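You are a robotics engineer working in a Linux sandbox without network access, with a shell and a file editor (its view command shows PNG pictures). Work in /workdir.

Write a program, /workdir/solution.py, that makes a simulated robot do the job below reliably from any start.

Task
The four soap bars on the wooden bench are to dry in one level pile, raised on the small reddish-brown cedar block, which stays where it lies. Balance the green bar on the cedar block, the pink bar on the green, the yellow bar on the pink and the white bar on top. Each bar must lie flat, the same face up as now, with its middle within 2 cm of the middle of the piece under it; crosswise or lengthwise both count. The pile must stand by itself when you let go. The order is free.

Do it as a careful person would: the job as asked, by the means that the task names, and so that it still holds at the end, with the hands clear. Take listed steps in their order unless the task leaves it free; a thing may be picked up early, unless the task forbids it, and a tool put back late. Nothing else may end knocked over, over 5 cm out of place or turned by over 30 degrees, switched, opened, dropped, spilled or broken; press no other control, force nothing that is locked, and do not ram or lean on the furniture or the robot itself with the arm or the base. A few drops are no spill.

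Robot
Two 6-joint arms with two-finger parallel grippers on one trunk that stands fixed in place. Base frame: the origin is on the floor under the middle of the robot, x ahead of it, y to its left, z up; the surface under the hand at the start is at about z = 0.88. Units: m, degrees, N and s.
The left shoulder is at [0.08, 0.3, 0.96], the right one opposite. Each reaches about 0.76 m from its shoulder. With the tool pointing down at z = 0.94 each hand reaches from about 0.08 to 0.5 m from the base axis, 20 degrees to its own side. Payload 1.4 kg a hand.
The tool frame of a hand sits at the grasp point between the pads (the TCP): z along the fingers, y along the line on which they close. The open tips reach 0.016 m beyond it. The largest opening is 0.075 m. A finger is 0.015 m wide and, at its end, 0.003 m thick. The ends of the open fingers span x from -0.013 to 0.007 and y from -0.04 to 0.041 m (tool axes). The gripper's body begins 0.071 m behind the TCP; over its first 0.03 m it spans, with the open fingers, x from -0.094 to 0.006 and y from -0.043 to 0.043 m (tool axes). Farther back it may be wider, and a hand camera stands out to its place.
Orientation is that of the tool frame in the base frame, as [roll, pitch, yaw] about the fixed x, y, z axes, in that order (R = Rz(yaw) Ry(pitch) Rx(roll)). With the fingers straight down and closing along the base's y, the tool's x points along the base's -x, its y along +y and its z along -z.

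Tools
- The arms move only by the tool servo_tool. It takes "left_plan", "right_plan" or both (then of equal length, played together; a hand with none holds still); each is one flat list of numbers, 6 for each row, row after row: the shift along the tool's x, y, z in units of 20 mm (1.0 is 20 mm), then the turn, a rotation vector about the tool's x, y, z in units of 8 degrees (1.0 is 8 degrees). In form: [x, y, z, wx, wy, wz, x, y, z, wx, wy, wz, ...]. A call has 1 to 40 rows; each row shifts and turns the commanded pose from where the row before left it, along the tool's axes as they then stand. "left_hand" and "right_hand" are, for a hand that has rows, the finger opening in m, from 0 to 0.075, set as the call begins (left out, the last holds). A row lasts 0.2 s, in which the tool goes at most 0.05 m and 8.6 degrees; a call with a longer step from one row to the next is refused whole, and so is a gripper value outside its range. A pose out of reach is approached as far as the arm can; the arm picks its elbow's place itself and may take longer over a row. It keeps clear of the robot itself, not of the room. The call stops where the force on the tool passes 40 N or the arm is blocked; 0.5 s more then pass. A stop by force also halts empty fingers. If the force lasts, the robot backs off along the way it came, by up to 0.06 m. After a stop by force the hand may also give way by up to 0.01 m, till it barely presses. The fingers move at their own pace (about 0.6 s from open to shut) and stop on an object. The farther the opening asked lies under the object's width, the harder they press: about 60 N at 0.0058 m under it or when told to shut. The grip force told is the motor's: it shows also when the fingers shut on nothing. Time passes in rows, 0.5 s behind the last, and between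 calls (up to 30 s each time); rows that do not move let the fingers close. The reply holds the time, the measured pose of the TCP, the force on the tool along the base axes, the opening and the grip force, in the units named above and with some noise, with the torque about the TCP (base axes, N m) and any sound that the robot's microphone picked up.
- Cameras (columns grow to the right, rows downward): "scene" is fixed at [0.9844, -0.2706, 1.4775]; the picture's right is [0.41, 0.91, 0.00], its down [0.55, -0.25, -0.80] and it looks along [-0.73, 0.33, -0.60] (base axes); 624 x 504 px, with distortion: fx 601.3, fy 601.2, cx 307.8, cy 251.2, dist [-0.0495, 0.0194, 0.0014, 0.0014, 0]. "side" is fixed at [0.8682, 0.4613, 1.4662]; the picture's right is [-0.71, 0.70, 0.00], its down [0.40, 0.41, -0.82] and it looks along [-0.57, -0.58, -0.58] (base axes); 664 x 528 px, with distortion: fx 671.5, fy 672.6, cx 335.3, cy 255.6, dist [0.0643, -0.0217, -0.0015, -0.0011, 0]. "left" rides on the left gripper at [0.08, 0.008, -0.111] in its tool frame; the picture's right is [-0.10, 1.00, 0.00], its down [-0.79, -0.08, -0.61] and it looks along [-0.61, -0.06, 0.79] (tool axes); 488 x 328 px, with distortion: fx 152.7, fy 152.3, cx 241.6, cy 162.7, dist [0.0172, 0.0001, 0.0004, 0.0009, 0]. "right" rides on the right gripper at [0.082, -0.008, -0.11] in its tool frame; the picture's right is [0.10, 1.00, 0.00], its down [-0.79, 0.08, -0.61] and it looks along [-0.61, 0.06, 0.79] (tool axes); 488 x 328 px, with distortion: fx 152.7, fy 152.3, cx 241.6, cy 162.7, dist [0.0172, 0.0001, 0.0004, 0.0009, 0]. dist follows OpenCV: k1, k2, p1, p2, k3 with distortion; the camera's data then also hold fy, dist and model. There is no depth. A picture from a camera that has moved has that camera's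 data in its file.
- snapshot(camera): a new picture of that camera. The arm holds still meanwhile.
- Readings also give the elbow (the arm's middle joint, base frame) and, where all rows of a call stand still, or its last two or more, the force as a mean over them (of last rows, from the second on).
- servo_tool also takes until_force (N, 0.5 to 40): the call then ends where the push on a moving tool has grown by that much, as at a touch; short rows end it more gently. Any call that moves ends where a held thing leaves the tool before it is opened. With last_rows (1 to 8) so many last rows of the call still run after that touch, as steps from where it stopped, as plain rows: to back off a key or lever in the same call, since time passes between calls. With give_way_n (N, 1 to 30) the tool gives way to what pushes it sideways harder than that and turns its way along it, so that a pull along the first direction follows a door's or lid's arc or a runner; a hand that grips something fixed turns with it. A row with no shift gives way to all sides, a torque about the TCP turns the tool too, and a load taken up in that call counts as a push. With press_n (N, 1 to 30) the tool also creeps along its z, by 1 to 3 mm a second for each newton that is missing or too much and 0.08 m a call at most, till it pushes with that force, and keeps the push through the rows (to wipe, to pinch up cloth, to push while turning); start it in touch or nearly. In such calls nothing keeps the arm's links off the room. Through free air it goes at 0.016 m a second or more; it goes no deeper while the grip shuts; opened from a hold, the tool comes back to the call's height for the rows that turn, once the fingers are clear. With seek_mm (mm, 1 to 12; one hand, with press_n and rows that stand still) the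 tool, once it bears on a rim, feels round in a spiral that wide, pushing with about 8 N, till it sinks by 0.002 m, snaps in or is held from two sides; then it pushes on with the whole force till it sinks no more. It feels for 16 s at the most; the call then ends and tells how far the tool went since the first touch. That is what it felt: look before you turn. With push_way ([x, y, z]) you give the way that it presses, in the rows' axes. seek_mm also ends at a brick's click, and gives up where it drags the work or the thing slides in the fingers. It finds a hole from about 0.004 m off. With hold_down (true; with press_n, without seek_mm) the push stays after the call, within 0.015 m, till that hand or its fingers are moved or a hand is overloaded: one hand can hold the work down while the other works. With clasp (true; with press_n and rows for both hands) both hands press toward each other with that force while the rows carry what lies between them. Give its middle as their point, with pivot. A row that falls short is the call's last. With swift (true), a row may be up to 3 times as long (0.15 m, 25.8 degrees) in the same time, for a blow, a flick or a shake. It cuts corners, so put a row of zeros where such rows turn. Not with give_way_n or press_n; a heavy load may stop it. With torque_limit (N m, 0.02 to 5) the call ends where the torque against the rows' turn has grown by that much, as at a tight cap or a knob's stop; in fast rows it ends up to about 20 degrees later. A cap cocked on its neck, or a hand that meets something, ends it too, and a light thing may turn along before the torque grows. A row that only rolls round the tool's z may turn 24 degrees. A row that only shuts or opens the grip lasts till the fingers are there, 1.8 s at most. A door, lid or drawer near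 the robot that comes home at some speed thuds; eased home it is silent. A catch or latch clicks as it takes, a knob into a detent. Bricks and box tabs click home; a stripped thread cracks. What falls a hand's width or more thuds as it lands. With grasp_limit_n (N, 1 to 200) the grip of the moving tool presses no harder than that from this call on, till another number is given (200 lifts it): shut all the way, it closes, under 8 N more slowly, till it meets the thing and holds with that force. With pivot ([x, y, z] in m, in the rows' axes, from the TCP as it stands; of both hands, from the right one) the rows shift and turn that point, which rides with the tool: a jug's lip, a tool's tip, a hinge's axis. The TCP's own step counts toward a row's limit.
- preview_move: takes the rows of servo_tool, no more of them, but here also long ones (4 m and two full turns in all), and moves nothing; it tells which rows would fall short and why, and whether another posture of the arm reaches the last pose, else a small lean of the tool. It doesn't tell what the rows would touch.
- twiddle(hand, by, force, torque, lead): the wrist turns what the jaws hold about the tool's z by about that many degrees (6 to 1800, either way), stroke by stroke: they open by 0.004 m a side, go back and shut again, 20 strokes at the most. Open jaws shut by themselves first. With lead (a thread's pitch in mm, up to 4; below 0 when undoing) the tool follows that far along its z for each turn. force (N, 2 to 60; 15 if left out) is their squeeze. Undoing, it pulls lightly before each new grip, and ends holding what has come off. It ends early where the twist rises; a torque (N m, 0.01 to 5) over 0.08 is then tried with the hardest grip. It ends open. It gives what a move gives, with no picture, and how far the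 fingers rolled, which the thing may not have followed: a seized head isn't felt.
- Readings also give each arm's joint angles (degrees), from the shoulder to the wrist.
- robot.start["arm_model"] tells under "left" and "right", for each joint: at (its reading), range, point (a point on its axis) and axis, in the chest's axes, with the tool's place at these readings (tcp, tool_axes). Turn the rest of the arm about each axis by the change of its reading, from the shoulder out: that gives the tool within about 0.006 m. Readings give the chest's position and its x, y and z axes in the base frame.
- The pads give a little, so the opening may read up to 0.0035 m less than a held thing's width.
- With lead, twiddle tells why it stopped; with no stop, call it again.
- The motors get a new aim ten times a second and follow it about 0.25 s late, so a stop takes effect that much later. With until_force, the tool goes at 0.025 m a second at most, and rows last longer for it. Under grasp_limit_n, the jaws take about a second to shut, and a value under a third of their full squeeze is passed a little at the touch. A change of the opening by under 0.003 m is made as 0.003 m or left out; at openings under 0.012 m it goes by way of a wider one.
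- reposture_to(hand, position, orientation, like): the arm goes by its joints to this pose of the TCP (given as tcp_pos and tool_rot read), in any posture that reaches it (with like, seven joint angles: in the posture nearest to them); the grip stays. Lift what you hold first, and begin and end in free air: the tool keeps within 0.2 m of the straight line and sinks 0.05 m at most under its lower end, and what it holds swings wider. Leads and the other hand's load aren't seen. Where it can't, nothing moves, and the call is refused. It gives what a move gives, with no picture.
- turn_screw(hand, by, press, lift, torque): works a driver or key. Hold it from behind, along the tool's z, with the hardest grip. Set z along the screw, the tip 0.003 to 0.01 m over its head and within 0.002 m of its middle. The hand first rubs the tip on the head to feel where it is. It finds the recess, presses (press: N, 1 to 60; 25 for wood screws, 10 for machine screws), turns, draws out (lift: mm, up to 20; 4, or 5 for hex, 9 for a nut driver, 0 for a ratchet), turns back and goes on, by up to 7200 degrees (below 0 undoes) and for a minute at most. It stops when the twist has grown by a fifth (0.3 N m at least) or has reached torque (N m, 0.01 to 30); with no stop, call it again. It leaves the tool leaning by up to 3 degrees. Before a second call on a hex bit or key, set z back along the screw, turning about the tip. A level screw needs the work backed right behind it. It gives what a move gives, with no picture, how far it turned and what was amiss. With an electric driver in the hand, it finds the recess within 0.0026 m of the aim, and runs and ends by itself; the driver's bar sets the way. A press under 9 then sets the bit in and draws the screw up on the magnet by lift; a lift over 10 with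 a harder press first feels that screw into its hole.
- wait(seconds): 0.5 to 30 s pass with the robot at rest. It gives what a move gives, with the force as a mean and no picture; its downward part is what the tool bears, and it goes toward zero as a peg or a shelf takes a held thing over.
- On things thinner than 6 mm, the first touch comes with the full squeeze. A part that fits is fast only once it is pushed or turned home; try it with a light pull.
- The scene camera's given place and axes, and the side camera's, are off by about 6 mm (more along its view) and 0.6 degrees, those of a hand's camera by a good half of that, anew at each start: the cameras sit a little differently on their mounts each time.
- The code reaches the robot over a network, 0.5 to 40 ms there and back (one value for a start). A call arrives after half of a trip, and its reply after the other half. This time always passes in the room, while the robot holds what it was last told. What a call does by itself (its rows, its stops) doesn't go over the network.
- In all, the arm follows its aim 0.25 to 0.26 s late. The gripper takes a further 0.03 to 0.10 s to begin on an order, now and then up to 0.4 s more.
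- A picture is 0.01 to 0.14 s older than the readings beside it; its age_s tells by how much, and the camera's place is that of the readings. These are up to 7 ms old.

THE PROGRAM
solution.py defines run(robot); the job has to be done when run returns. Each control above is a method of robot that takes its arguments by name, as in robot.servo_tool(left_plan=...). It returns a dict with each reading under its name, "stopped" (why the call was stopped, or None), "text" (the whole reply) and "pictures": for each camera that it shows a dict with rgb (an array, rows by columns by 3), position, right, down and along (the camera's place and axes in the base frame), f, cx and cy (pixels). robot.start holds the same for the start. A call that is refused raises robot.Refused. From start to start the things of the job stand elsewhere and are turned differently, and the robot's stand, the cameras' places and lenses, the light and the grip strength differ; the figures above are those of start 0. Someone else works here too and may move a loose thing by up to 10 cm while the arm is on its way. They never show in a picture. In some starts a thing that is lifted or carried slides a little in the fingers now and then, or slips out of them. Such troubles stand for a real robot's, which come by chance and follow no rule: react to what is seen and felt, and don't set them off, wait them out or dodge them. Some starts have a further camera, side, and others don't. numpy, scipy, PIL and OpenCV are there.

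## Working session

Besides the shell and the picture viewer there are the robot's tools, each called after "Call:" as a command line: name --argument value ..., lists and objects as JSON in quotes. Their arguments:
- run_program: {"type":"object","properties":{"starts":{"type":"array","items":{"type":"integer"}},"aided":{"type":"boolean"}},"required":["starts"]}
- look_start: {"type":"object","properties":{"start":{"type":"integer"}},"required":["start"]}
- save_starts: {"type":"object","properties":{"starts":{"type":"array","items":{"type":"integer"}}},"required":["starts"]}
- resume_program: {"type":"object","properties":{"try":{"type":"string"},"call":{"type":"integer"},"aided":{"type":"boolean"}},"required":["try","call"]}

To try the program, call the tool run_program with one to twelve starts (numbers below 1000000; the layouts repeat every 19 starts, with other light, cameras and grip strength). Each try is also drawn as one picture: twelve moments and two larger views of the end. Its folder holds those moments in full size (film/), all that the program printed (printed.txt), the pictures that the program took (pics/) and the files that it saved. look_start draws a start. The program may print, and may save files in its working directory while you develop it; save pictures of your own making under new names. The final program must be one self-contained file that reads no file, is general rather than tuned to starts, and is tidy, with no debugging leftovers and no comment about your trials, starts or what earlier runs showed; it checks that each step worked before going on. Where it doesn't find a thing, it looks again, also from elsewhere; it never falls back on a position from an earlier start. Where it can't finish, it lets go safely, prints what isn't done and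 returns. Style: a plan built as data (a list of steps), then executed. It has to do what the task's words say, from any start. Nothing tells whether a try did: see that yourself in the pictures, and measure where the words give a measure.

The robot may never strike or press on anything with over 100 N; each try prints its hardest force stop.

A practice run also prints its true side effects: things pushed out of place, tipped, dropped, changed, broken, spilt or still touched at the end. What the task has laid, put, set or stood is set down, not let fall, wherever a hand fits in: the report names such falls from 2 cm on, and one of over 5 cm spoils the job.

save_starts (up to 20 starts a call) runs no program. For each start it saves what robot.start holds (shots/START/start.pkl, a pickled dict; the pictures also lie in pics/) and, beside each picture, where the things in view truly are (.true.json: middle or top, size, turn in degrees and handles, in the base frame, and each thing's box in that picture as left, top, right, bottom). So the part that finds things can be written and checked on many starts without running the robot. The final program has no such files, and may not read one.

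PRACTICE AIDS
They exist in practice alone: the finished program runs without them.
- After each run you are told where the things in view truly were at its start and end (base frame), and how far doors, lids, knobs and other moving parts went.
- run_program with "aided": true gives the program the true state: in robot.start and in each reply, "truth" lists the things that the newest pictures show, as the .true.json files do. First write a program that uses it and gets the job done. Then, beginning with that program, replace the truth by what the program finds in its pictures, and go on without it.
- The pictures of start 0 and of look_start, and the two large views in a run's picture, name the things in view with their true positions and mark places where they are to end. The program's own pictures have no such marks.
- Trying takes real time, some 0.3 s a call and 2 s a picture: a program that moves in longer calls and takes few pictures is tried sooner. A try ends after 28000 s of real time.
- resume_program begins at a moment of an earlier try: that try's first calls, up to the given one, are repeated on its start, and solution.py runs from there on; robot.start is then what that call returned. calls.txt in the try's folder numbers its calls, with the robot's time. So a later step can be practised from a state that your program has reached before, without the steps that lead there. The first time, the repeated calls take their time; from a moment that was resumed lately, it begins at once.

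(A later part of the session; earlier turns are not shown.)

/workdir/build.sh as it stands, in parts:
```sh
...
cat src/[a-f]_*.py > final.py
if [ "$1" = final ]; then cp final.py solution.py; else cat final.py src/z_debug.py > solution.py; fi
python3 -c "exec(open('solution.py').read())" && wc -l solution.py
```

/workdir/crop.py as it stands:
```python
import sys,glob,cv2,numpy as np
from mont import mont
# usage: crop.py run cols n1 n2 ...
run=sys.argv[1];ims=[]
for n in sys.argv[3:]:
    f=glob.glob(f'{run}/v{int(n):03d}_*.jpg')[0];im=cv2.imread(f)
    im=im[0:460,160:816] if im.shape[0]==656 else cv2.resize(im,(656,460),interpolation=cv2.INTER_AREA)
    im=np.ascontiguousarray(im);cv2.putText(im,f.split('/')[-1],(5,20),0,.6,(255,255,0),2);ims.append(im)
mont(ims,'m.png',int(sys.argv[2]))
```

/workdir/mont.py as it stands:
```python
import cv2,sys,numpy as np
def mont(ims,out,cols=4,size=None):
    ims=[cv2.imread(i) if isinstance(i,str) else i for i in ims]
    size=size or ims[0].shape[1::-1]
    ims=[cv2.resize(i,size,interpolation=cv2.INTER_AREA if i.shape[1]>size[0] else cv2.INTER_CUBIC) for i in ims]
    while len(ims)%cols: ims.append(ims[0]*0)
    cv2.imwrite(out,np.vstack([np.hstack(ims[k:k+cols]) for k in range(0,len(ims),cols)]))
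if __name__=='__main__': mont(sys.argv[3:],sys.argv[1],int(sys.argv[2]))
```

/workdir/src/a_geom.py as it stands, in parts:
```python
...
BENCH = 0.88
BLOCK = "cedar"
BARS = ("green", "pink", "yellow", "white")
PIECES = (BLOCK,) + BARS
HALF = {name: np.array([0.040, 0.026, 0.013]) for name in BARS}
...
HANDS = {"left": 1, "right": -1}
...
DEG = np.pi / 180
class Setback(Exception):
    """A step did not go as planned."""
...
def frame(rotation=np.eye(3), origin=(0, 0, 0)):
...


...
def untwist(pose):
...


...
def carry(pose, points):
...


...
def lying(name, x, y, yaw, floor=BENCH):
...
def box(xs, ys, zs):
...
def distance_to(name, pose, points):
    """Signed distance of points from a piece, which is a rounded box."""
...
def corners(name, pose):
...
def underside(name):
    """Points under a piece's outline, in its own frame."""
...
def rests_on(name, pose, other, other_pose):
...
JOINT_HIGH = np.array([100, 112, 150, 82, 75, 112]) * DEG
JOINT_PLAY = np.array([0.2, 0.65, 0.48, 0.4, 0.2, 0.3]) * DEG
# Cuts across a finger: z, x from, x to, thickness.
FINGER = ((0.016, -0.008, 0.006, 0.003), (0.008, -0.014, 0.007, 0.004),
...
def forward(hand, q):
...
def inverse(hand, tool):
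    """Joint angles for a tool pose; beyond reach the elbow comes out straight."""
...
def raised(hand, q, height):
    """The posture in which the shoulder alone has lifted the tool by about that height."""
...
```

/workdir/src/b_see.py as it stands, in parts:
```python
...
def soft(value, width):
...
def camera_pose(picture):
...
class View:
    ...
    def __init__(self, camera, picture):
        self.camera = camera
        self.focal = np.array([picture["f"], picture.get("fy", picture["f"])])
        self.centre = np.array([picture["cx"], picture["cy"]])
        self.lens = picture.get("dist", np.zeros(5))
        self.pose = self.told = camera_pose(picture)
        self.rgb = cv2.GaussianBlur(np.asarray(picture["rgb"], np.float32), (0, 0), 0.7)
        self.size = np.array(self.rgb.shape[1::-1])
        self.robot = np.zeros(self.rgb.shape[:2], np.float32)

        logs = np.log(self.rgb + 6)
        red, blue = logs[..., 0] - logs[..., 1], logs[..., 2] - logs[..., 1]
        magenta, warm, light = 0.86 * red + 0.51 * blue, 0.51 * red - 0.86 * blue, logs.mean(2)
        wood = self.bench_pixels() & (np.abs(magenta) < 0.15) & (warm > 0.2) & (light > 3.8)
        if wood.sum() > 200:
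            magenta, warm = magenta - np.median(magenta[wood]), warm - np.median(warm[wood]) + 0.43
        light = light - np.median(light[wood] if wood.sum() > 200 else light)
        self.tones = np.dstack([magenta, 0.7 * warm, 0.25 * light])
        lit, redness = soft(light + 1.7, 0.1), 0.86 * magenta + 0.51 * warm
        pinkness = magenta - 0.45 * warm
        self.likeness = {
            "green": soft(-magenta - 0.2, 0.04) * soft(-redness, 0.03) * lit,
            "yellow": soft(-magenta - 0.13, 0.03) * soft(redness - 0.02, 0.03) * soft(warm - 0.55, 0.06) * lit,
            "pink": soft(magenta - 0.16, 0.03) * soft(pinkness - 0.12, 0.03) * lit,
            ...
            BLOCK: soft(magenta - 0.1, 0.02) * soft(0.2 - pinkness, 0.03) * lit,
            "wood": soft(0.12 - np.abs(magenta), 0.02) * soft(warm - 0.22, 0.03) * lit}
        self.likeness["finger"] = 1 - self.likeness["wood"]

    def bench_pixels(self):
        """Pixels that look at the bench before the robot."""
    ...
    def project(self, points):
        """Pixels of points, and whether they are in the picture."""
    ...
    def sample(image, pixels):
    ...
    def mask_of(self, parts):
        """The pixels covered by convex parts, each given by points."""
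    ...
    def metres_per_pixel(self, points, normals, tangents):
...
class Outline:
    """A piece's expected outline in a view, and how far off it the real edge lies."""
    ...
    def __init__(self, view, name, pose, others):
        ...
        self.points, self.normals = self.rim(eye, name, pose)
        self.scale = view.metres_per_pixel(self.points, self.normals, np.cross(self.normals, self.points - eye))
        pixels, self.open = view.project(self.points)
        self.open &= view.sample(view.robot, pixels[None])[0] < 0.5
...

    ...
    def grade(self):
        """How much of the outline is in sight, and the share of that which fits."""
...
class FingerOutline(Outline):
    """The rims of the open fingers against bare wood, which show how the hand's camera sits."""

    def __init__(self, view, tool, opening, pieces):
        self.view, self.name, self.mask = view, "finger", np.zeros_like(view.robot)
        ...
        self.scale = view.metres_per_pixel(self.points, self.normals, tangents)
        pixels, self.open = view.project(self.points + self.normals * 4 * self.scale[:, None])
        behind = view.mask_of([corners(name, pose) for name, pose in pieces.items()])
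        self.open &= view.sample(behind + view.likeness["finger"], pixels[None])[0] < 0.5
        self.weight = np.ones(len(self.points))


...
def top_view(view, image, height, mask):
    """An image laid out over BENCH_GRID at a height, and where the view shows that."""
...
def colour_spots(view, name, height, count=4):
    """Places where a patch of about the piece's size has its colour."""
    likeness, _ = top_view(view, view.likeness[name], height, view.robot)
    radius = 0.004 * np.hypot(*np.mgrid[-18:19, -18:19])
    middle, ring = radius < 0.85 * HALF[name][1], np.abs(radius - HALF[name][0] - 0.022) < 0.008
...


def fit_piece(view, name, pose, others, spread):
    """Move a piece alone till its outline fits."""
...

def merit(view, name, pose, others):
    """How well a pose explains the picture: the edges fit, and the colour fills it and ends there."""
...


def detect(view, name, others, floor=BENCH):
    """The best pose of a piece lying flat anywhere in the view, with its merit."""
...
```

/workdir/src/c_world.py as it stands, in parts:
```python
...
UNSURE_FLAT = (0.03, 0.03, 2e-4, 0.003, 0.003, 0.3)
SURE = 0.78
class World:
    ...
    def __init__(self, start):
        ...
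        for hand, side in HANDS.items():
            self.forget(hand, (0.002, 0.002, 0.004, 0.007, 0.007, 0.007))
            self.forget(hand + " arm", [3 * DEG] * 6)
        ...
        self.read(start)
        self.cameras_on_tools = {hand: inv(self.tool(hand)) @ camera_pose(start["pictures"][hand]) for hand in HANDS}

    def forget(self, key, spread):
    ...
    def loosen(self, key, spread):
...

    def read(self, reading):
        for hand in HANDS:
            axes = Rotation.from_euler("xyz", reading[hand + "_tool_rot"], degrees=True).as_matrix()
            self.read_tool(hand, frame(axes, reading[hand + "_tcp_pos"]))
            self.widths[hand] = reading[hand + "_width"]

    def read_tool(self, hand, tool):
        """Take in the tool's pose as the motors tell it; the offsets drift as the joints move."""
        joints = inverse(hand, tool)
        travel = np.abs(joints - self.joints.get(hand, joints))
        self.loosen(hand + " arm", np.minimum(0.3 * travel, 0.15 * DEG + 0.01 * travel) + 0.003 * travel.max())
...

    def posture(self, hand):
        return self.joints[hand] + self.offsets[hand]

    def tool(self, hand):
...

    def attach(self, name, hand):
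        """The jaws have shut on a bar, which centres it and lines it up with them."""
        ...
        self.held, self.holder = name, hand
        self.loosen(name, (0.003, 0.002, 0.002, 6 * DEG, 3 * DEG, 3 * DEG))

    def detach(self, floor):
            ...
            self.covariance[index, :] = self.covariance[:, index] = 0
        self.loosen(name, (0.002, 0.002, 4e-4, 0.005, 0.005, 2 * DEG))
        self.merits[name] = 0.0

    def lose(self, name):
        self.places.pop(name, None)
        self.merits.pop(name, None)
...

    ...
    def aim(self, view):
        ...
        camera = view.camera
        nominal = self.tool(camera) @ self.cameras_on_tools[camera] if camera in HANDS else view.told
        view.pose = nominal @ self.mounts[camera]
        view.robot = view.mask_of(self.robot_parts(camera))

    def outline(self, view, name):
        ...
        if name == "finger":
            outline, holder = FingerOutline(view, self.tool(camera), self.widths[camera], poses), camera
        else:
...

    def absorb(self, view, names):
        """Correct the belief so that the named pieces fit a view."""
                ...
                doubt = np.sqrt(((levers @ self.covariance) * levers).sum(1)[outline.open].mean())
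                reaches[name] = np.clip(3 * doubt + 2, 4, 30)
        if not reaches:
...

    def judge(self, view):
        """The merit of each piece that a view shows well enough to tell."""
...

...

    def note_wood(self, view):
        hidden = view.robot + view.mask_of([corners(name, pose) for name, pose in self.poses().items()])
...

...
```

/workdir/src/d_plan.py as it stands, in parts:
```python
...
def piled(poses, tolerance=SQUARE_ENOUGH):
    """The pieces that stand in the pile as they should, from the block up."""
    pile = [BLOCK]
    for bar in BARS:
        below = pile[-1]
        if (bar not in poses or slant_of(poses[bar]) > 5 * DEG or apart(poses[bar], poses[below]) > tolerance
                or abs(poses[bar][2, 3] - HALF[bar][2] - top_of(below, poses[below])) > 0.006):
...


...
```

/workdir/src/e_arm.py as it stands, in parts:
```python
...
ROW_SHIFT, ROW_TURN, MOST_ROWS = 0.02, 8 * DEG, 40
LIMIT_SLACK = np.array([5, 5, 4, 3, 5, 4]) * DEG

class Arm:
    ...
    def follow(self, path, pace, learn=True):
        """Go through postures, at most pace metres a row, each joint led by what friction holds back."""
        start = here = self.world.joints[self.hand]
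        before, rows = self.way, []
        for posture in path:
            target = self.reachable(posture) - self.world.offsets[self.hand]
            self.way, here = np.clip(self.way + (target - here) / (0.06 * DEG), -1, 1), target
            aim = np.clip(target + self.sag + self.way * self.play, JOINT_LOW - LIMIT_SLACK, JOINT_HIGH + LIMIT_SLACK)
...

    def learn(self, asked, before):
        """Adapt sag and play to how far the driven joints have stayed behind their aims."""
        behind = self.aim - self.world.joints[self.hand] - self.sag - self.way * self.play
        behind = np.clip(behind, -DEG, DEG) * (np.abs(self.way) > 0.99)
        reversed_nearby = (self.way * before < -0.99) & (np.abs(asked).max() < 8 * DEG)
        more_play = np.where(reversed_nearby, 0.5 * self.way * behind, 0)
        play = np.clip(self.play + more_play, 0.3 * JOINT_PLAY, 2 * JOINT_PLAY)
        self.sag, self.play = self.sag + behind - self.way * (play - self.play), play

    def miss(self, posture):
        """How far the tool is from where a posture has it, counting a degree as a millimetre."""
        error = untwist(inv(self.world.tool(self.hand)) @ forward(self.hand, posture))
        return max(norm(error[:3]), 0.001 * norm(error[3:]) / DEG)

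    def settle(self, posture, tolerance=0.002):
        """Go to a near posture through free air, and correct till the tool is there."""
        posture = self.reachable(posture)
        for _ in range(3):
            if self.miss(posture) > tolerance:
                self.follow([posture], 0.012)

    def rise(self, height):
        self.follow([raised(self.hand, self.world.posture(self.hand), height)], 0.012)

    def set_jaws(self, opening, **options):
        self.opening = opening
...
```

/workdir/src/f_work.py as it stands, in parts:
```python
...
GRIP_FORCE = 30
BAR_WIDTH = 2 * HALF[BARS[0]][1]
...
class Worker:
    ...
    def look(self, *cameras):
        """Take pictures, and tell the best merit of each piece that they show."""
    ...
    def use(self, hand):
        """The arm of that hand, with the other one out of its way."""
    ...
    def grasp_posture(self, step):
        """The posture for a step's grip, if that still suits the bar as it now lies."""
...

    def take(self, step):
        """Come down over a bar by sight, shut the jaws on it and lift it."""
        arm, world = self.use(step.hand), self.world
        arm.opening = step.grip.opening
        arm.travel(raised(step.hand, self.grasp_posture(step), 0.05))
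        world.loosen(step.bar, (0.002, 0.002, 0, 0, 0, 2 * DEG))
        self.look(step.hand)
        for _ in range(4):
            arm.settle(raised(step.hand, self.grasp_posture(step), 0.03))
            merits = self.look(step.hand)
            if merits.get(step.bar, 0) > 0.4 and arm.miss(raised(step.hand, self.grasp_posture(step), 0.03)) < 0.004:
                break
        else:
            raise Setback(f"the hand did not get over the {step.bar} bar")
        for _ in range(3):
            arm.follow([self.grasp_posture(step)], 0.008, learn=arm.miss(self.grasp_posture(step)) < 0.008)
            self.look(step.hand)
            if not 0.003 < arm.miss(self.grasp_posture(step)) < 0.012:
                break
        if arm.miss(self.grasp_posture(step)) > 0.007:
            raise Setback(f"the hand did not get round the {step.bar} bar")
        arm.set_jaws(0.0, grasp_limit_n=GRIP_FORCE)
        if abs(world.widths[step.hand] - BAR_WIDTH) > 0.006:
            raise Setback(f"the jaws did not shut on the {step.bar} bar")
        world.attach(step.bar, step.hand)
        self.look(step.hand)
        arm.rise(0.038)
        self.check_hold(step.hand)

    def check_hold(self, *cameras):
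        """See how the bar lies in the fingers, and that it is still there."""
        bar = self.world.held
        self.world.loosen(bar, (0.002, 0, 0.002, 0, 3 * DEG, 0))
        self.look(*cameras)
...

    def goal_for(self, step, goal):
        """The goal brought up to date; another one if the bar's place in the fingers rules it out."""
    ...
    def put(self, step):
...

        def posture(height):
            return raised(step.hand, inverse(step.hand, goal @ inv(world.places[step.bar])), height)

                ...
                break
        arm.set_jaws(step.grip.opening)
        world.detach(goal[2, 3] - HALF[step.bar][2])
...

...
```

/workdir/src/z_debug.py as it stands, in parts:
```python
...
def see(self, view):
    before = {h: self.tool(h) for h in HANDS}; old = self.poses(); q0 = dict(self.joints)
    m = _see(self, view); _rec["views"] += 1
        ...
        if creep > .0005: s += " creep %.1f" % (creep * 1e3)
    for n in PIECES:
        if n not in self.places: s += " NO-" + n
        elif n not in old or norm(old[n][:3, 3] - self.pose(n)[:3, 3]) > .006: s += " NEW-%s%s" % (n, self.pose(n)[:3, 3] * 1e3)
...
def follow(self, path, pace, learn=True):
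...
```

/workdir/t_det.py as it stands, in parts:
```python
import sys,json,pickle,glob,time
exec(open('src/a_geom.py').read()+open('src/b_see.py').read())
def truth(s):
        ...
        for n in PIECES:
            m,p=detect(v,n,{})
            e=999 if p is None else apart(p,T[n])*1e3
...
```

View /workdir/m.png

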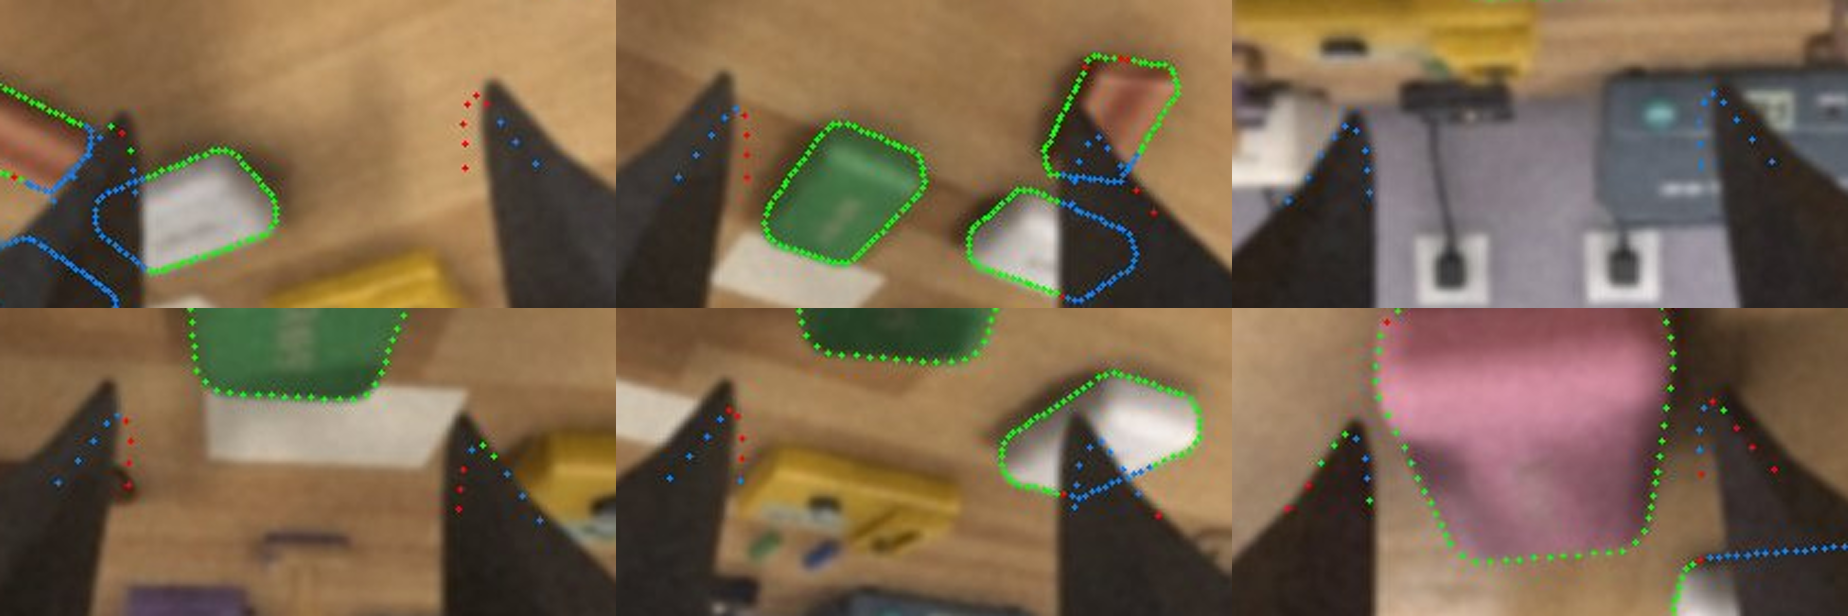

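```bash
cd /workdir; python3 - <<'E'
def sub(s,a,b):
    assert a in s,a
    return s.replace(a,b)
b=open('src/b_see.py').read()
b=sub(b,'''* lit}
        self.likeness["finger"] = 1 - self.likeness["wood"]
''','''* lit,
            "finger": soft(-0.6 - light, 0.1)}
        self.bright = soft(light - 0.2, 0.08)
''')
b=sub(b,'''        self.scale = view.metres_per_pixel(self.points, self.normals, np.cross(self.normals, self.points - eye))
''','''        tangents = np.cross(self.normals, self.points - eye)
        self.scale = np.maximum(view.metres_per_pixel(self.points, self.normals, tangents), 0.001)
''')
b=sub(b,'''"""The rims of the open fingers against bare wood, which show how the hand's camera sits."""

    def __init__(self, view, tool, opening, pieces):''','''"""The rims of the dark, open fingers, which show how the hand's camera sits."""

    def __init__(self, view, tool, opening):''')
b=sub(b,'''        pixels, self.open = view.project(self.points + self.normals * 4 * self.scale[:, None])
        behind = view.mask_of([corners(name, pose) for name, pose in pieces.items()])
        self.open &= view.sample(behind + view.likeness["finger"], pixels[None])[0] < 0.5
        self.weight = np.ones(len(self.points))
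''','''        self.open, self.weight = view.project(self.points)[1], np.full(len(self.points), 3.0)
''')
b=sub(b,'''    likeness, _ = top_view(view, view.likeness[name], height, view.robot)
''','''    emphasis = 0.5 + 0.5 * view.bright if name == "white" else 1
    likeness, _ = top_view(view, view.likeness[name] * emphasis, height, view.robot)
''')
i=b.index("def merit(")
b=b[:i]+'''def filling(view, name, pose, kind):
    """How much the top face of a piece at a pose looks like a kind of thing."""
    face = carry(pose, box(*(np.linspace(-0.7, 0.7, 5) * half for half in HALF[name][:2]), HALF[name][2:]))
    pixels, inside = view.project(face)
    shown = inside & (view.sample(view.robot, pixels[None])[0] < 0.5)
    return view.sample(view.likeness[kind], pixels[None])[0][shown].sum() / max(1, shown.sum())


def merit(view, name, pose, others):
    """How well a pose explains the picture: the edges fit, and the colour fills it and ends there."""
    outline = Outline(view, name, pose, others)
    sight, fit = outline.grade()
    if sight < 0.45:
        return 0.0
    around = view.project((outline.points + outline.normals * 4 * outline.scale[:, None])[outline.open])[0]
    spill = view.sample(view.likeness[name], around[None]).mean()
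    return fit * min(1, filling(view, name, pose, name) / 0.7) * (1 - 0.4 * spill) * (0.8 + 0.2 * sight)


def possible(name, pose, others):
    """Whether a piece can lie there: in no other one, and on the bench or on a piece."""
    middle = carry(pose, underside(name) * (0.85, 0.8, 0))
    return (all(distance_to(other, place, middle).min() > 0 for other, place in others.items())
            and (corners(name, pose)[:, 2].min() < BENCH + 0.004
                 or any(rests_on(name, pose, other, place) for other, place in others.items())))


def candidates(view, name, others):
    """Poses of a piece lying flat on the bench that fit patches of its colour anywhere in the view."""
    for x, y in colour_spots(view, name, BENCH + HALF[name][2]):
        for yaw in np.arange(4) * 45 * DEG:
            yield fit_piece(view, name, lying(name, x, y, yaw), others, (0.03, 0.03, 1e-5, 1e-4, 1e-4, 1))
'''
open('src/b_see.py','w').write(b)

c=open('src/c_world.py').read()
c=sub(c,'''        self.cameras_on_tools = {hand: inv(self.tool(hand)) @ camera_pose(start["pictures"][hand]) for hand in HANDS}
''','')
i=c.index("    def read(self, reading):");j=c.index("    def posture(self, hand):")
c=c[:i]+'''    def read(self, reading):
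        """Take in the motors' readings; the offsets drift as the joints move."""
        for hand in HANDS:
            axes = Rotation.from_euler("xyz", reading[hand + "_tool_rot"], degrees=True).as_matrix()
            joints = inverse(hand, frame(axes, reading[hand + "_tcp_pos"]))
            travel = np.abs(joints - self.joints.get(hand, joints))
            self.loosen(hand + " arm", np.minimum(0.3 * travel, 0.15 * DEG + 0.01 * travel) + 0.003 * travel.max())
            self.joints[hand], self.widths[hand] = joints, reading[hand + "_width"]

'''+c[j:]
c=sub(c,'''        nominal = self.tool(camera) @ self.cameras_on_tools[camera] if camera in HANDS else view.told
        view.pose = nominal @ self.mounts[camera]
''','''        view.pose = view.told @ self.mounts[camera]
        if camera in HANDS:
            view.pose = self.tool(camera) @ inv(forward(camera, self.joints[camera])) @ view.pose
''')
c=sub(c,"(0.002, 0.002, 0.004, 0.007, 0.007, 0.007)","(0.003, 0.003, 0.005, 0.007, 0.007, 0.007)")
c=sub(c,"self.widths[camera], poses), camera","self.widths[camera]), camera")
c=sub(c,"np.clip(3 * doubt + 2, 4, 30)","np.clip(3 * doubt + 2, 5, 30)")
c=sub(c,'''        self.merits[name] = 0.0

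    def lose''','''
    def lose''')
c=sub(c,"def attach(self, name, hand):","def attach(self, name, hand, leaning):")
c=sub(c,"self.loosen(name, (0.003, 0.002, 0.002, 6 * DEG, 3 * DEG, 3 * DEG))","self.loosen(name, (0.002, 0.001, 0.002, (8 if leaning else 2) * DEG, 2 * DEG, 2 * DEG))\n        self.merits[name] = 1.0")
i=c.index("    def judge(self, view):");j=c.index("    def note_wood(")
c=c[:i]+'''    def covered(self, name):
        resting = self.resting()
        return name in resting and any(rests_on(other, resting[other], name, resting[name]) for other in resting)

    def judge(self, view):
        """The merit of each piece that a view shows well enough to tell."""
        poses, merits = self.poses(), {}
        for name, pose in poses.items():
            large = view.focal[0] * HALF[name][0] / norm(pose[:3, 3] - view.pose[:3, 3]) > 16
            if large and not self.covered(name) and Outline(view, name, pose, poses).open.mean() > 0.5:
                merits[name] = merit(view, name, pose, poses)
        return merits

    def seek(self, view, name, present):
        """A clearly better pose than the believed one, whose merit in this view is present, or None."""
        others = {other: pose for other, pose in self.poses().items() if other != name}
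        if name == self.held:
            pose = fit_piece(view, name, self.pose(name), others, (0.015, 0.001, 0.01, 0.05, 0.4, 0.03))
            return pose if merit(view, name, pose, others) > max(0.6, present + 0.25) else None
        best, found = 0.55, None
        if present is not None:
            near = fit_piece(view, name, self.pose(name), others, (0.02, 0.02, 1e-5, 1e-4, 1e-4, 0.5))
            score = merit(view, name, near, others)
            if score > max(0.55, present + 0.2) and possible(name, near, others):
                best, found = score + 0.15, near
        if name in self.places and not self.refuted(view, name, present):
            best = max(best, min(self.merits[name] + 0.1, SURE), (present or 0) + 0.3)
        for pose in candidates(view, name, others):
            score = merit(view, name, pose, others)
            if score > best and possible(name, pose, others):
                best, found = score, pose
        return found

    def refuted(self, view, name, present):
        """Whether the view shows the bench where a piece should be."""
        return (present is not None and present < 0.2 and filling(view, name, self.pose(name), name) < 0.3
                and filling(view, name, self.pose(name), "wood") > 0.5)

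    def doubted(self, name, present):
        if name not in self.places:
            return True
        if self.merits[name] < SURE and not self.covered(name):
            return present is None or present < SURE
        return present is not None and present < 0.6

    def see(self, view):
        """Take in a picture.  Pieces that are not where they were are sought anew, or else lost."""
        for name in self.resting():
            self.loosen(name, (1e-4, 1e-4, 0, 0, 0, 0.002))
        if self.held:
            self.loosen(self.held, (5e-4, 1e-4, 5e-4, 0.2 * DEG, 0.7 * DEG, 0.2 * DEG))
        trial = copy.deepcopy(self)
        trial.absorb(view, list(self.places))
        merits = trial.judge(view)
        doubtful = [name for name in PIECES if self.doubted(name, merits.get(name))]
        if doubtful:
            trial = copy.deepcopy(self)
            trial.absorb(view, [name for name in self.places if name not in doubtful])
        for name in doubtful:
            pose = trial.seek(view, name, merits.get(name))
            if pose is not None and name == self.held:
                self.places[name] = inv(trial.tool(self.holder)) @ pose
                self.loosen(name, (0.005, 0.001, 0.005, 0.03, 0.1, 0.03))
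            elif pose is not None:
                self.places[name], trial.places[name], self.merits[name] = pose, pose, 0.0
                self.forget(name, UNSURE_FLAT)
            elif name != self.held and trial.refuted(view, name, merits.get(name)):
                self.lose(name)
        self.absorb(view, list(self.places))
        merits = self.judge(view)
        for name, score in merits.items():
            self.merits[name] = max(self.merits[name], score)
        self.note_wood(view)
        return merits

'''+c[j:]
c=sub(c,'''        self.loosen(name, (0.002, 0.002, 4e-4''','''        self.loosen(name, (0.002, 0.002, 4e-4''')
open('src/c_world.py','w').write(c)

a=open('src/a_geom.py').read()
a=sub(a,"JOINT_PLAY = np.array([0.2, 0.65, 0.48, 0.4, 0.2, 0.3]) * DEG\n","")
open('src/a_geom.py','w').write(a)

e=open('src/e_arm.py').read()
e=sub(e,'''LIMIT_SLACK =''','''# How far friction keeps each joint behind its aim, and over how long a move that builds up.
JOINT_PLAY = np.array([0.15, 0.7, 0.35, 0.25, 0.25, 0.3]) * DEG
PLAY_TRAVEL = np.array([0.2, 0.1, 3, 3, 0.5, 0.5]) * DEG
PLAY_FADING = np.array([0.8, 1, 0.4, 0.4, 0.8, 0.8])
LIMIT_SLACK =''')
e=sub(e,'''        start = here = self.world.joints[self.hand]
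        before, rows = self.way, []
''','''        start = here = self.world.joints[self.hand]
        before, self.way, rows = self.way, self.way * PLAY_FADING, []
''')
e=sub(e,"(target - here) / (0.06 * DEG)","(target - here) / PLAY_TRAVEL")
i=e.index("    def learn(");j=e.index("    def rise(")
e=e[:i]+'''    def learn(self, asked, before):
        """Adapt the sag, and the shoulder's play, to how far the joints have stayed behind their aims."""
        behind = self.aim - self.world.joints[self.hand] - self.sag - self.way * self.play
        behind = 0.7 * np.clip(behind, -1.5 * DEG, 1.5 * DEG)
        if self.way[1] * before[1] < -0.9 and np.abs(asked).max() < 10 * DEG:
            play = np.clip(self.play[1] + 0.5 * self.way[1] * behind[1], 0.3 * JOINT_PLAY[1], 2 * JOINT_PLAY[1])
            behind[1] -= self.way[1] * (play - self.play[1])
            self.play[1] = play
        self.sag += behind

    def above(self, posture):
        """How much higher the tool is than in a posture."""
        return self.world.tool(self.hand)[2, 3] - forward(self.hand, posture)[2, 3]

    def aside(self, posture):
        """How far the tool is from the line down to a posture, a degree counting as a millimetre."""
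        on_line = forward(self.hand, raised(self.hand, posture, self.above(posture)))
        error = untwist(inv(self.world.tool(self.hand)) @ on_line)
        return max(norm(error[:3]), 0.001 * norm(error[3:]) / DEG)

    def approach(self, posture, height, free=True):
        """Go to a height over a near posture; free tells that nothing will be touched there."""
        self.follow([raised(self.hand, posture, height)], 0.008, learn=free)

'''+e[j:]
open('src/e_arm.py','w').write(e)

f=open('src/f_work.py').read()
i=f.index("    def take(self, step):");j=f.index("    def check_hold(")
f=f[:i]+'''    def take(self, step):
        """Come down over a bar by sight, shut the jaws on it and lift it."""
        arm, world = self.use(step.hand), self.world
        arm.opening = step.grip.opening
        arm.travel(raised(step.hand, self.grasp_posture(step), 0.055))
        world.loosen(step.bar, (0.002, 0.002, 0, 0, 0, 2 * DEG))
        seen = self.look(step.hand).get(step.bar, 0)
        for height in (0.034, 0.030, 0.027, 0.027):
            arm.approach(self.grasp_posture(step), height)
            seen = max(seen, self.look(step.hand).get(step.bar, 0))
            if seen > 0.3 and arm.aside(self.grasp_posture(step)) < 0.003:
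                break
        if seen <= 0.3 or arm.aside(self.grasp_posture(step)) > 0.005:
            raise Setback(f"the hand did not get over the {step.bar} bar")
        arm.approach(self.grasp_posture(step), 0.001, free=False)
        for _ in range(3):
            self.look(step.hand)
            posture = self.grasp_posture(step)
            if arm.above(posture) > 0.013 or -0.003 < arm.above(posture) < 0.0025 and arm.aside(posture) < 0.004:
                break
            arm.learn(np.zeros(6), arm.way)
            arm.approach(posture, 0, free=False)
        if arm.above(posture) > 0.006 or arm.aside(posture) > 0.007:
            raise Setback(f"the hand did not get round the {step.bar} bar")
        arm.set_jaws(0.0, grasp_limit_n=GRIP_FORCE)
        if abs(world.widths[step.hand] - BAR_WIDTH) > 0.006:
            raise Setback(f"the jaws did not shut on the {step.bar} bar")
        world.attach(step.bar, step.hand, step.grip.lean != 0)
        self.look(step.hand)
        arm.rise(0.042)
        self.check_hold(step.hand)

'''+f[j:]
f=sub(f,"self.world.loosen(bar, (0.002, 0, 0.002, 0, 3 * DEG, 0))","self.world.loosen(bar, (0.001, 0, 0.001, 0, 1.5 * DEG, 0))")
i=f.index("        def posture(height):");j=f.index("        arm.set_jaws(step.grip.opening)")
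f=f[:i]+'''        def posture():
            return inverse(step.hand, goal @ inv(world.places[step.bar]))

        goal = self.goal_for(step, step.goal)
        arm.travel(raised(step.hand, posture(), 0.025))
        self.check_hold(*self.fixed, step.hand)
        for height in (0.014, 0.010, 0.007, 0.007, 0.007):
            goal = self.goal_for(step, goal)
            if arm.aside(posture()) > 0.02:
                arm.travel(raised(step.hand, posture(), 0.025))
            elif arm.aside(posture()) < 0.002 and arm.above(posture()) < 0.018:
                break
            else:
                arm.approach(posture(), height)
            self.check_hold(step.hand)
        if arm.aside(posture()) > 0.006:
            raise Setback(f"the {step.bar} bar did not get over its place")
        for depth in (0.002, 0.004, 0.006):
            height = arm.above(posture())
            arm.approach(posture(), -depth, free=False)
            self.check_hold(step.hand)
            if arm.above(posture()) < 0.001 or arm.above(posture()) > max(height - 0.001, 0):
                break
        if arm.above(posture()) > 0.006:
            raise Setback(f"the {step.bar} bar did not get down to its place")
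'''+f[j:]
open('src/f_work.py','w').write(f)

d=open('src/d_plan.py').read()
d=sub(d,'''    pile = [BLOCK]
    for bar in BARS:
        below = pile[-1]
''','''    pile = [BLOCK] if BLOCK in poses else []
    for bar in BARS if pile else ():
        below = pile[-1]
''')
open('src/d_plan.py','w').write(d)
z=open('src/z_debug.py').read()
z=z.replace("; q0 = dict(self.joints)","")
i=z.index("        creep =");j=z.index("    for n in PIECES:\n        if n not in self.places")
z=z[:i]+z[j:]
open('src/z_debug.py','w').write(z)
t=open('t_det.py').read()
t=t.replace("m,p=detect(v,n,{})","m,p=max(((merit(v,n,p,{}),p) for p in candidates(v,n,{})),key=lambda e:e[0],default=(0,None))")
open('t_det.py','w').write(t)
E
./build.sh; python3 t_det.py 0 4 7 12 14 17 18
```

```text
1418 solution.py
0 c0.65 g1.00 p0.98 y0.98 w0.59 | c0.90 g1.00 p0.98 y1.00 w0.70 |
4 c0.85 g0.97 p1.00 y0.98 w0.58!(338,0) | c0.75 g1.00 p1.00 y1.00 w0.43 |
7 c0.99 g1.00 p1.00 y0.97 w0.97 | c0.67!(343,68) g1.00 p1.00 y0.98 w1.00 |
12 c0.70!(31,0) g1.00!(39,0) p0.95 y0.98!(34,0) w0.95 | c0.85 g0.97 p0.97 y0.95 w1.00 |
14 c0.91 g1.00 p1.00 y0.98 w0.89 | c0.78 g1.00 p1.00 y0.64!(313,0) w1.00 |
17 c0.91 g0.72 p1.00 y0.72!(386,3) w0.99 | c0.84 g1.00 p1.00 y1.00 w1.00 |
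18 c0.89 g1.00 p1.00 y0.98 w0.50!(408,2) | c0.98 g0.98 p1.00 y1.00 w0.70 |
10.267097473144531
```

Call:
run_program --starts '[0]'

```text
start 0: the program ran to its end; ended at 213 s after 150 calls; force stops 0; side effects: none; picture: runs/009_start0/film.png
truly, at the start (base frame, m): soap bar middle [0.563, -0.094, 0.893], turned -180.0 degrees; cedar block middle [0.461, -0.017, 0.888], turned 22.0 degrees; soap bar middle [0.464, 0.245, 0.893], turned 90.0 degrees; soap bar middle [0.406, -0.228, 0.893], turned -180.0 degrees; soap bar middle [0.542, 0.021, 0.893], turned 90.0 degrees; folded glasses middle [0.657, 0.28, 0.901], turned -80.0 degrees; denim pocket middle [0.664, -0.417, 0.881], its own corners [[0.737, -0.496, 0.881], [0.741, -0.349, 0.881], [0.594, -0.341, 0.883], [0.59, -0.488, 0.881]], 100% lying open; bobbin winder power switch middle [0.639, 0.525, 0.897], turned to -0.0 degrees (shut 0.0, open 50.0); laundry card middle [0.657, -0.075, 0.88], turned -90.0 degrees; bobbin winder middle [0.687, 0.471, 0.922], turned -90.0 degrees; leather tab middle [0.717, -0.2, 0.882], turned -85.0 degrees; thread spool middle [0.699, 0.455, 0.942], turned 90.0 degrees; iron-on patch middle [0.652, -0.57, 0.881], turned -82.0 degrees; bobbin winder spindle middle [0.692, 0.52, 0.924], turned to -0.0 degrees (shut 0.0, open 360.0); battery tester test button middle [0.669, 0.04, 0.903], slid to -0.0 (shut 0.0, open 0.003); battery tester middle [0.687, 0.06, 0.896], turned -90.0 degrees
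truly, at the end (base frame, m): soap bar middle [0.458, -0.018, 0.909], turned -156.0 degrees; cedar block middle [0.461, -0.017, 0.888], turned 22.0 degrees; soap bar middle [0.459, -0.018, 0.935], turned 112.0 degrees; soap bar middle [0.459, -0.017, 0.961], turned -158.0 degrees; soap bar middle [0.46, -0.018, 0.987], turned 112.0 degrees; denim pocket middle [0.664, -0.417, 0.881], its own corners [[0.737, -0.496, 0.881], [0.741, -0.349, 0.881], [0.594, -0.341, 0.883], [0.59, -0.488, 0.881]], 100% lying open; iron-on patch middle [0.652, -0.57, 0.881], turned -82.0 degrees; folded glasses middle [0.657, 0.28, 0.901], turned -80.0 degrees
truly, parts that move: bobbin winder power switch turns from 0 (shut) to 50 (open) degrees: -0 at the start, -0 to -0 on the way, -0 at the end; bobbin winder spindle turns from 0 (shut) to 360 (open) degrees: -0 at the start, -0 to -0 on the way, -0 at the end; battery tester test button slides from 0 (shut) to 3 (open) mm: -0 at the start, -0 to -0 on the way, -0 at the end; eyelet press lever turns from 0 (shut) to 28 (open) degrees: -0 at the start, -0 to -0 on the way, -0 at the end; ultrasonic cleaner start button slides from 0 (shut) to 3 (open) mm: -0 at the start, -0 to -0 on the way, -0 at the end
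The four bars stand on the block.
```

```bash
cd /workdir; cp solution.py sol_v1.py; grep -v "^  see.*\(scene\|side\)" runs/009_start0/log.txt | sed -e 's/ F \[.*//' -e 's/qerr.*//' -e 's/Grip(//' | cut -c1-170 | sed -n '10,16p;84,140p'
```

```text
  go l n=19 by [-177.5  306.6   -3.5] err [-1.8  0.4  1.6] 
  go r n=19 by [183.6 306.8   7.9] err [ 1.4 -0.6 -3.1] 
  see v006 right t=25 g1.00 y0.90 w0.80 dtool [-7.6 -2.6  2.8]
  state c[456.4 -17.5 887.9]/22 g[558.1 -94.2 893. ]/-0 p[458.7 243.  893. ]/90 y[ 401.2 -228.3  893. ]/-0 w[536.3  19.9 893.1]/90
  calib l off [-0.4  0.4 -0.3  2.  -2.3 -3.3] mount [-2.8  2.6  4.3] play [1.5 7.  3.5 2.5 2.5 3. ] r off [-0.3  0.5 -1.4  3.1 -1.4 -1.4] mount [-1.6  1.6 -0.8] play [1.5
PLAN wL45> gR25^ pL25^ yR25^ wL30^
#11 TAKE ('white', 'left', end=180, tilt=45, lean=0, skew=0, along=0, opening=0.075), None)
  jaws 0.0 -> 0.0517 30.3
  see v041 left t=122 p0.77 dtool [ 0.  -0.1 -0. ] held [455.  243.4 892.9] slant 0.1 inhand [-1.4 -0.2  8.2]
  go l n=1 by [ 4.3 -0.2 42.1] err [-2.1  0.8 -3.3] 
  see v042 left t=124 p0.95 dtool [-0.7  0.  -1.1] held [457.1 244.5 930.8] slant 5.1 inhand [-1.  -0.3  7.8]
#82 PUT ('pink', 'left', end=180, tilt=25, lean=0, skew=0, along=0.0, opening=0.075), 'green')
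  go l n=18 by [  -6.5 -264.2   28.9] err [-0.9  1.  -5. ] 
  see v045 left t=128 g0.21 p0.91 dtool [0.1 0.2 0.5] held [449.9 -17.4 955. ] slant 2.3 inhand [-0.8 -0.3  7.7]
  go l n=1 by [ 1.7 -2.7 -6.2] err [0.1 0.4 0.3] 
  see v046 left t=131 g0.08 p0.94 dtool [-0.1  0.1  0.3] held [451.7 -19.9 949.4] slant 1.9 inhand [-1.  -0.2  7.8]
  go l n=1 by [ -0.5  -0.1 -16.6] err [ 0.2 -0.1  1.5] 
  see v047 left t=133 g0.00 p0.92 dtool [-0.2 -0.2  0.3] held [451.  -20.  934.6] slant 0.2 inhand [-0.8 -0.2  7.7]
  jaws 0.075 -> 0.0745 0.0
  go l n=1 by [-0.5  0.4 50. ] err [0.8 0.2 5.8] 
  see v048 left t=137 p1.00 y0.40 dtool [-0.2  0.1 -0.9]
  state c[452.3 -19.3 887.8]/22 g[449.5 -20.1 908.7]/24 p[450.7 -20.  934.7]/112 y[ 397.  -229.9  893.1]/-0 w[539.3 116.9 893.3]/-179
  calib l off [-0.4  0.2  0.2  2.4 -1.9 -3.2] mount [-3.1  2.5  4.6] play [1.5 6.1 3.5 2.5 2.5 3. ] r off [-0.9  0.6 -1.6  4.6 -1.9 -1.8] mount [-1.5  1.8 -0.5] play [1.5
#95 TAKE ('yellow', 'right', end=0, tilt=25, lean=0, skew=0, along=0.0, opening=0.075), 'pink')
  go l n=28 by [-213.3  464.1    5.8] err [3.2 2.3 6. ] 
  go r n=14 by [160.7 218.2 -44.7] err [-1.1 -1.5 -5.7] 
  see v051 right t=148 p0.92 y1.00 dtool [0.1 1.5 0.8]
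  go r n=1 by [  0.4  -0.6 -16.5] err [-1.4  0.  -1. ] 
  see v052 right t=150 p0.97 y1.00 dtool [-0.1 -0.1  0.1]
  go r n=1 by [ -2.5  -1.1 -32.4] err [1.5 0.4 0.9] 
  see v053 right t=152 p0.81 y1.00 dtool [-0.2  0.   0.6]
  go r n=1 by [-1.6 -0.8 -2.5] err [1.6 0.3 2.2] 
  see v054 right t=153 p0.80 y0.98 dtool [-0.1  0.2  0.1]
  jaws 0.0 -> 0.0517 29.3
  see v055 right t=156 p0.83 y0.48 dtool [-0.2  0.  -0.2] held [ 397.3 -231.3  892.9] slant 0.3 inhand [ 0.1 -0.1 12.3]
  go r n=1 by [ 4.5  1.  42.3] err [-2.1  0.   0.7] 
  see v056 right t=158 p0.95 y0.50 dtool [-0.5  0.1 -0.6] held [ 400.6 -230.   936. ] slant 6.4 inhand [-0.1 -0.3 12.5]
#108 PUT ('yellow', 'right', end=0, tilt=25, lean=0, skew=0, along=0.0, opening=0.075), 'pink')
  go r n=15 by [ 50.8 206.9  50.4] err [-0.1  1.  -3.2] 
  see v059 right t=162 p0.25 y0.52 w0.87 dtool [1.2 2.7 1. ] held [451.4 -25.7 980.8] slant 2.5 inhand [ 1.3 -2.1 12. ]
  go r n=1 by [-0.6  4.8 -6. ] err [-0.9 -0.1 -2.2] 
  see v060 right t=164 p0.01 y0.87 dtool [-0.2  0.8 -0.2] held [450.9 -22.7 972.3] slant 1.6 inhand [ 1.1 -4.8 12.1]
  go r n=1 by [  0.4   1.9 -13.5] err [-0.8  0.1  2.2] 
  see v061 right t=166 p0.00 y0.85 dtool [ 0.3 -0.1  0. ] held [450.5 -20.7 961.1] slant 0.2 inhand [ 0.9 -4.7 11.9]
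  jaws 0.075 -> 0.0749 0.0
  go r n=1 by [-3.2 -2.5 49.8] err [0.7 1.1 8.5] 
  see v062 right t=170 y0.96 w0.93 dtool [-0.1  0.2 -0.6]
  state c[451.6 -20.7 887.8]/22 g[448.8 -21.5 908.7]/24 p[449.9 -21.4 934.6]/112 y[450.1 -20.3 960.6]/22 w[538.6 115.7 893.4]/-179
  calib l off [-0.6  0.2  0.1  2.4 -1.9 -3.3] mount [-3.2  2.5  4.6] play [1.5 6.1 3.5 2.5 2.5 3. ] r off [-0.9  0.3 -0.9  4.1 -2.  -1.9] mount [-1.5  2.  -0.9] play [1.5
#121 TAKE ('white', 'left', end=180, tilt=30, lean=0, skew=0, along=0.0, opening=0.075), 'yellow')
  go r n=26 by [-205.8 -429.8  -27.8] err [-0.2  1.5  0.5] 
  go l n=24 by [ 295.9 -335.6  -50. ] err [-1.2 -1.4 -2.3] 
  see v065 left t=182 w1.00 dtool [-1.3 -2.1  0.4]
  go l n=1 by [  2.2   3.8 -19.2] err [ 0.3 -0.7  1. ] 
  see v066 left t=184 w1.00 dtool [-0.8 -2.   0.6]
  go l n=1 by [ -2.    3.8 -34.7] err [0.4 0.5 1.5] 
  see v067 left t=186 w0.99 dtool [-0.2 -0.2 -0.1]
  jaws 0.0 -> 0.0517 29.7
  see v068 left t=189 w0.94 dtool [ 0.  -0.1  0.2] held [539.2 116.4 893.4] slant 0.4 inhand [-0.9 -0.  12.1]
  go l n=1 by [ 2.8 -1.2 42.1] err [-3.2  1.5 -6.3] 
  see v069 left t=190 w0.93 dtool [ 0.   0.2 -1.4] held [539.1 116.8 928.1] slant 3.0 inhand [-0.7  0.1 12. ]
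#132 PUT ('white', 'left', end=180, tilt=30, lean=0, skew=0, along=0.0, opening=0.075), 'yellow')
  go l n=1 by [ 0.3 -0.1  7.7] err [-1.9  0.7 -4.1] 
  go l n=12 by [ -84.4 -130.2   80.2] err [ 1.5  0.8 -2. ] 
```

View /workdir/runs/009_start0/film.png

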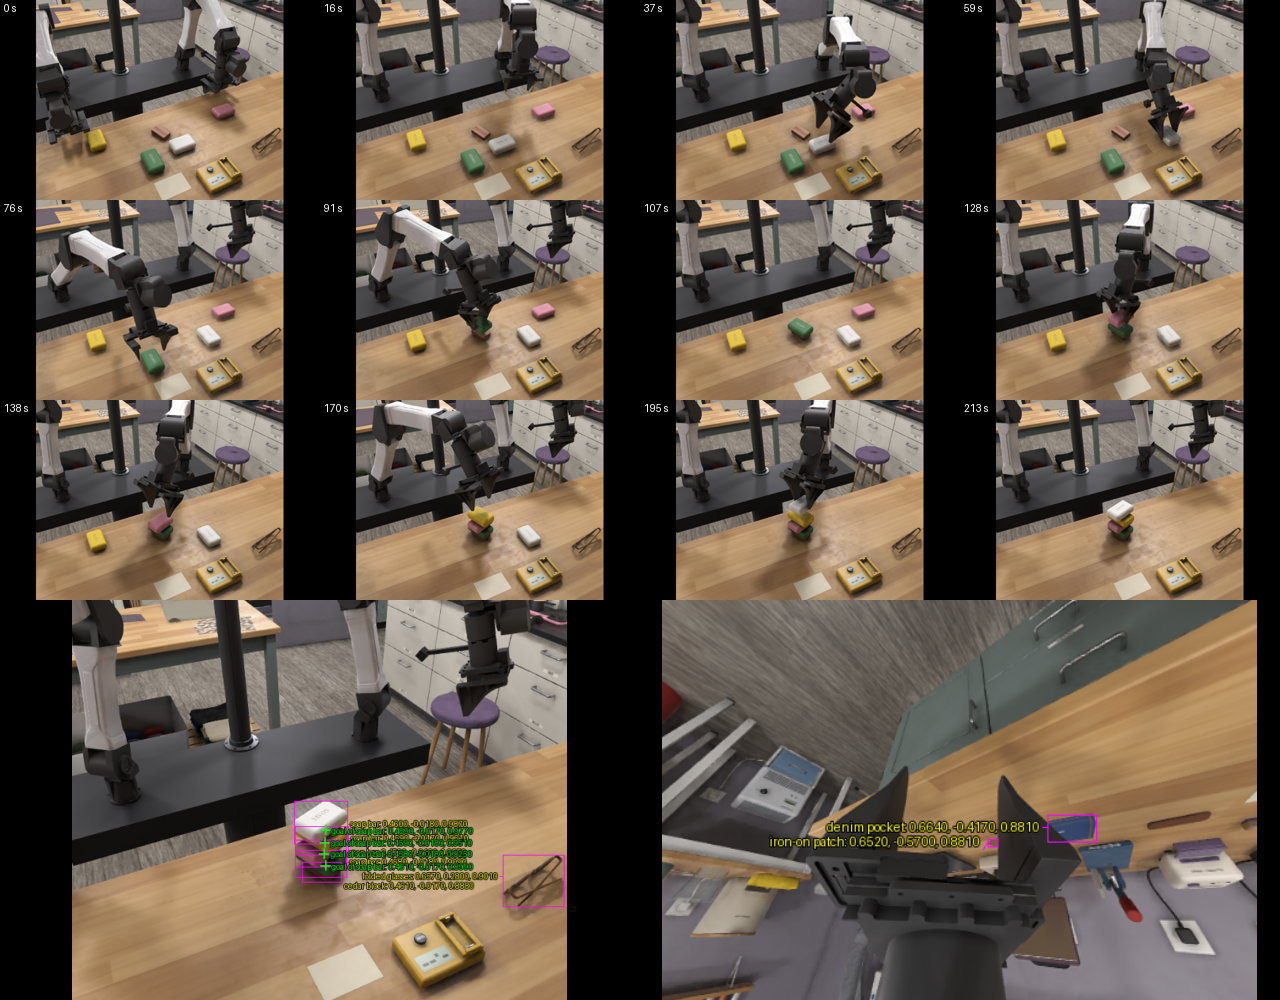

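```bash
cd /workdir; python3 crop.py runs/009_start0 3 6 53 55 59 61 46
```

```text
(no output)
```

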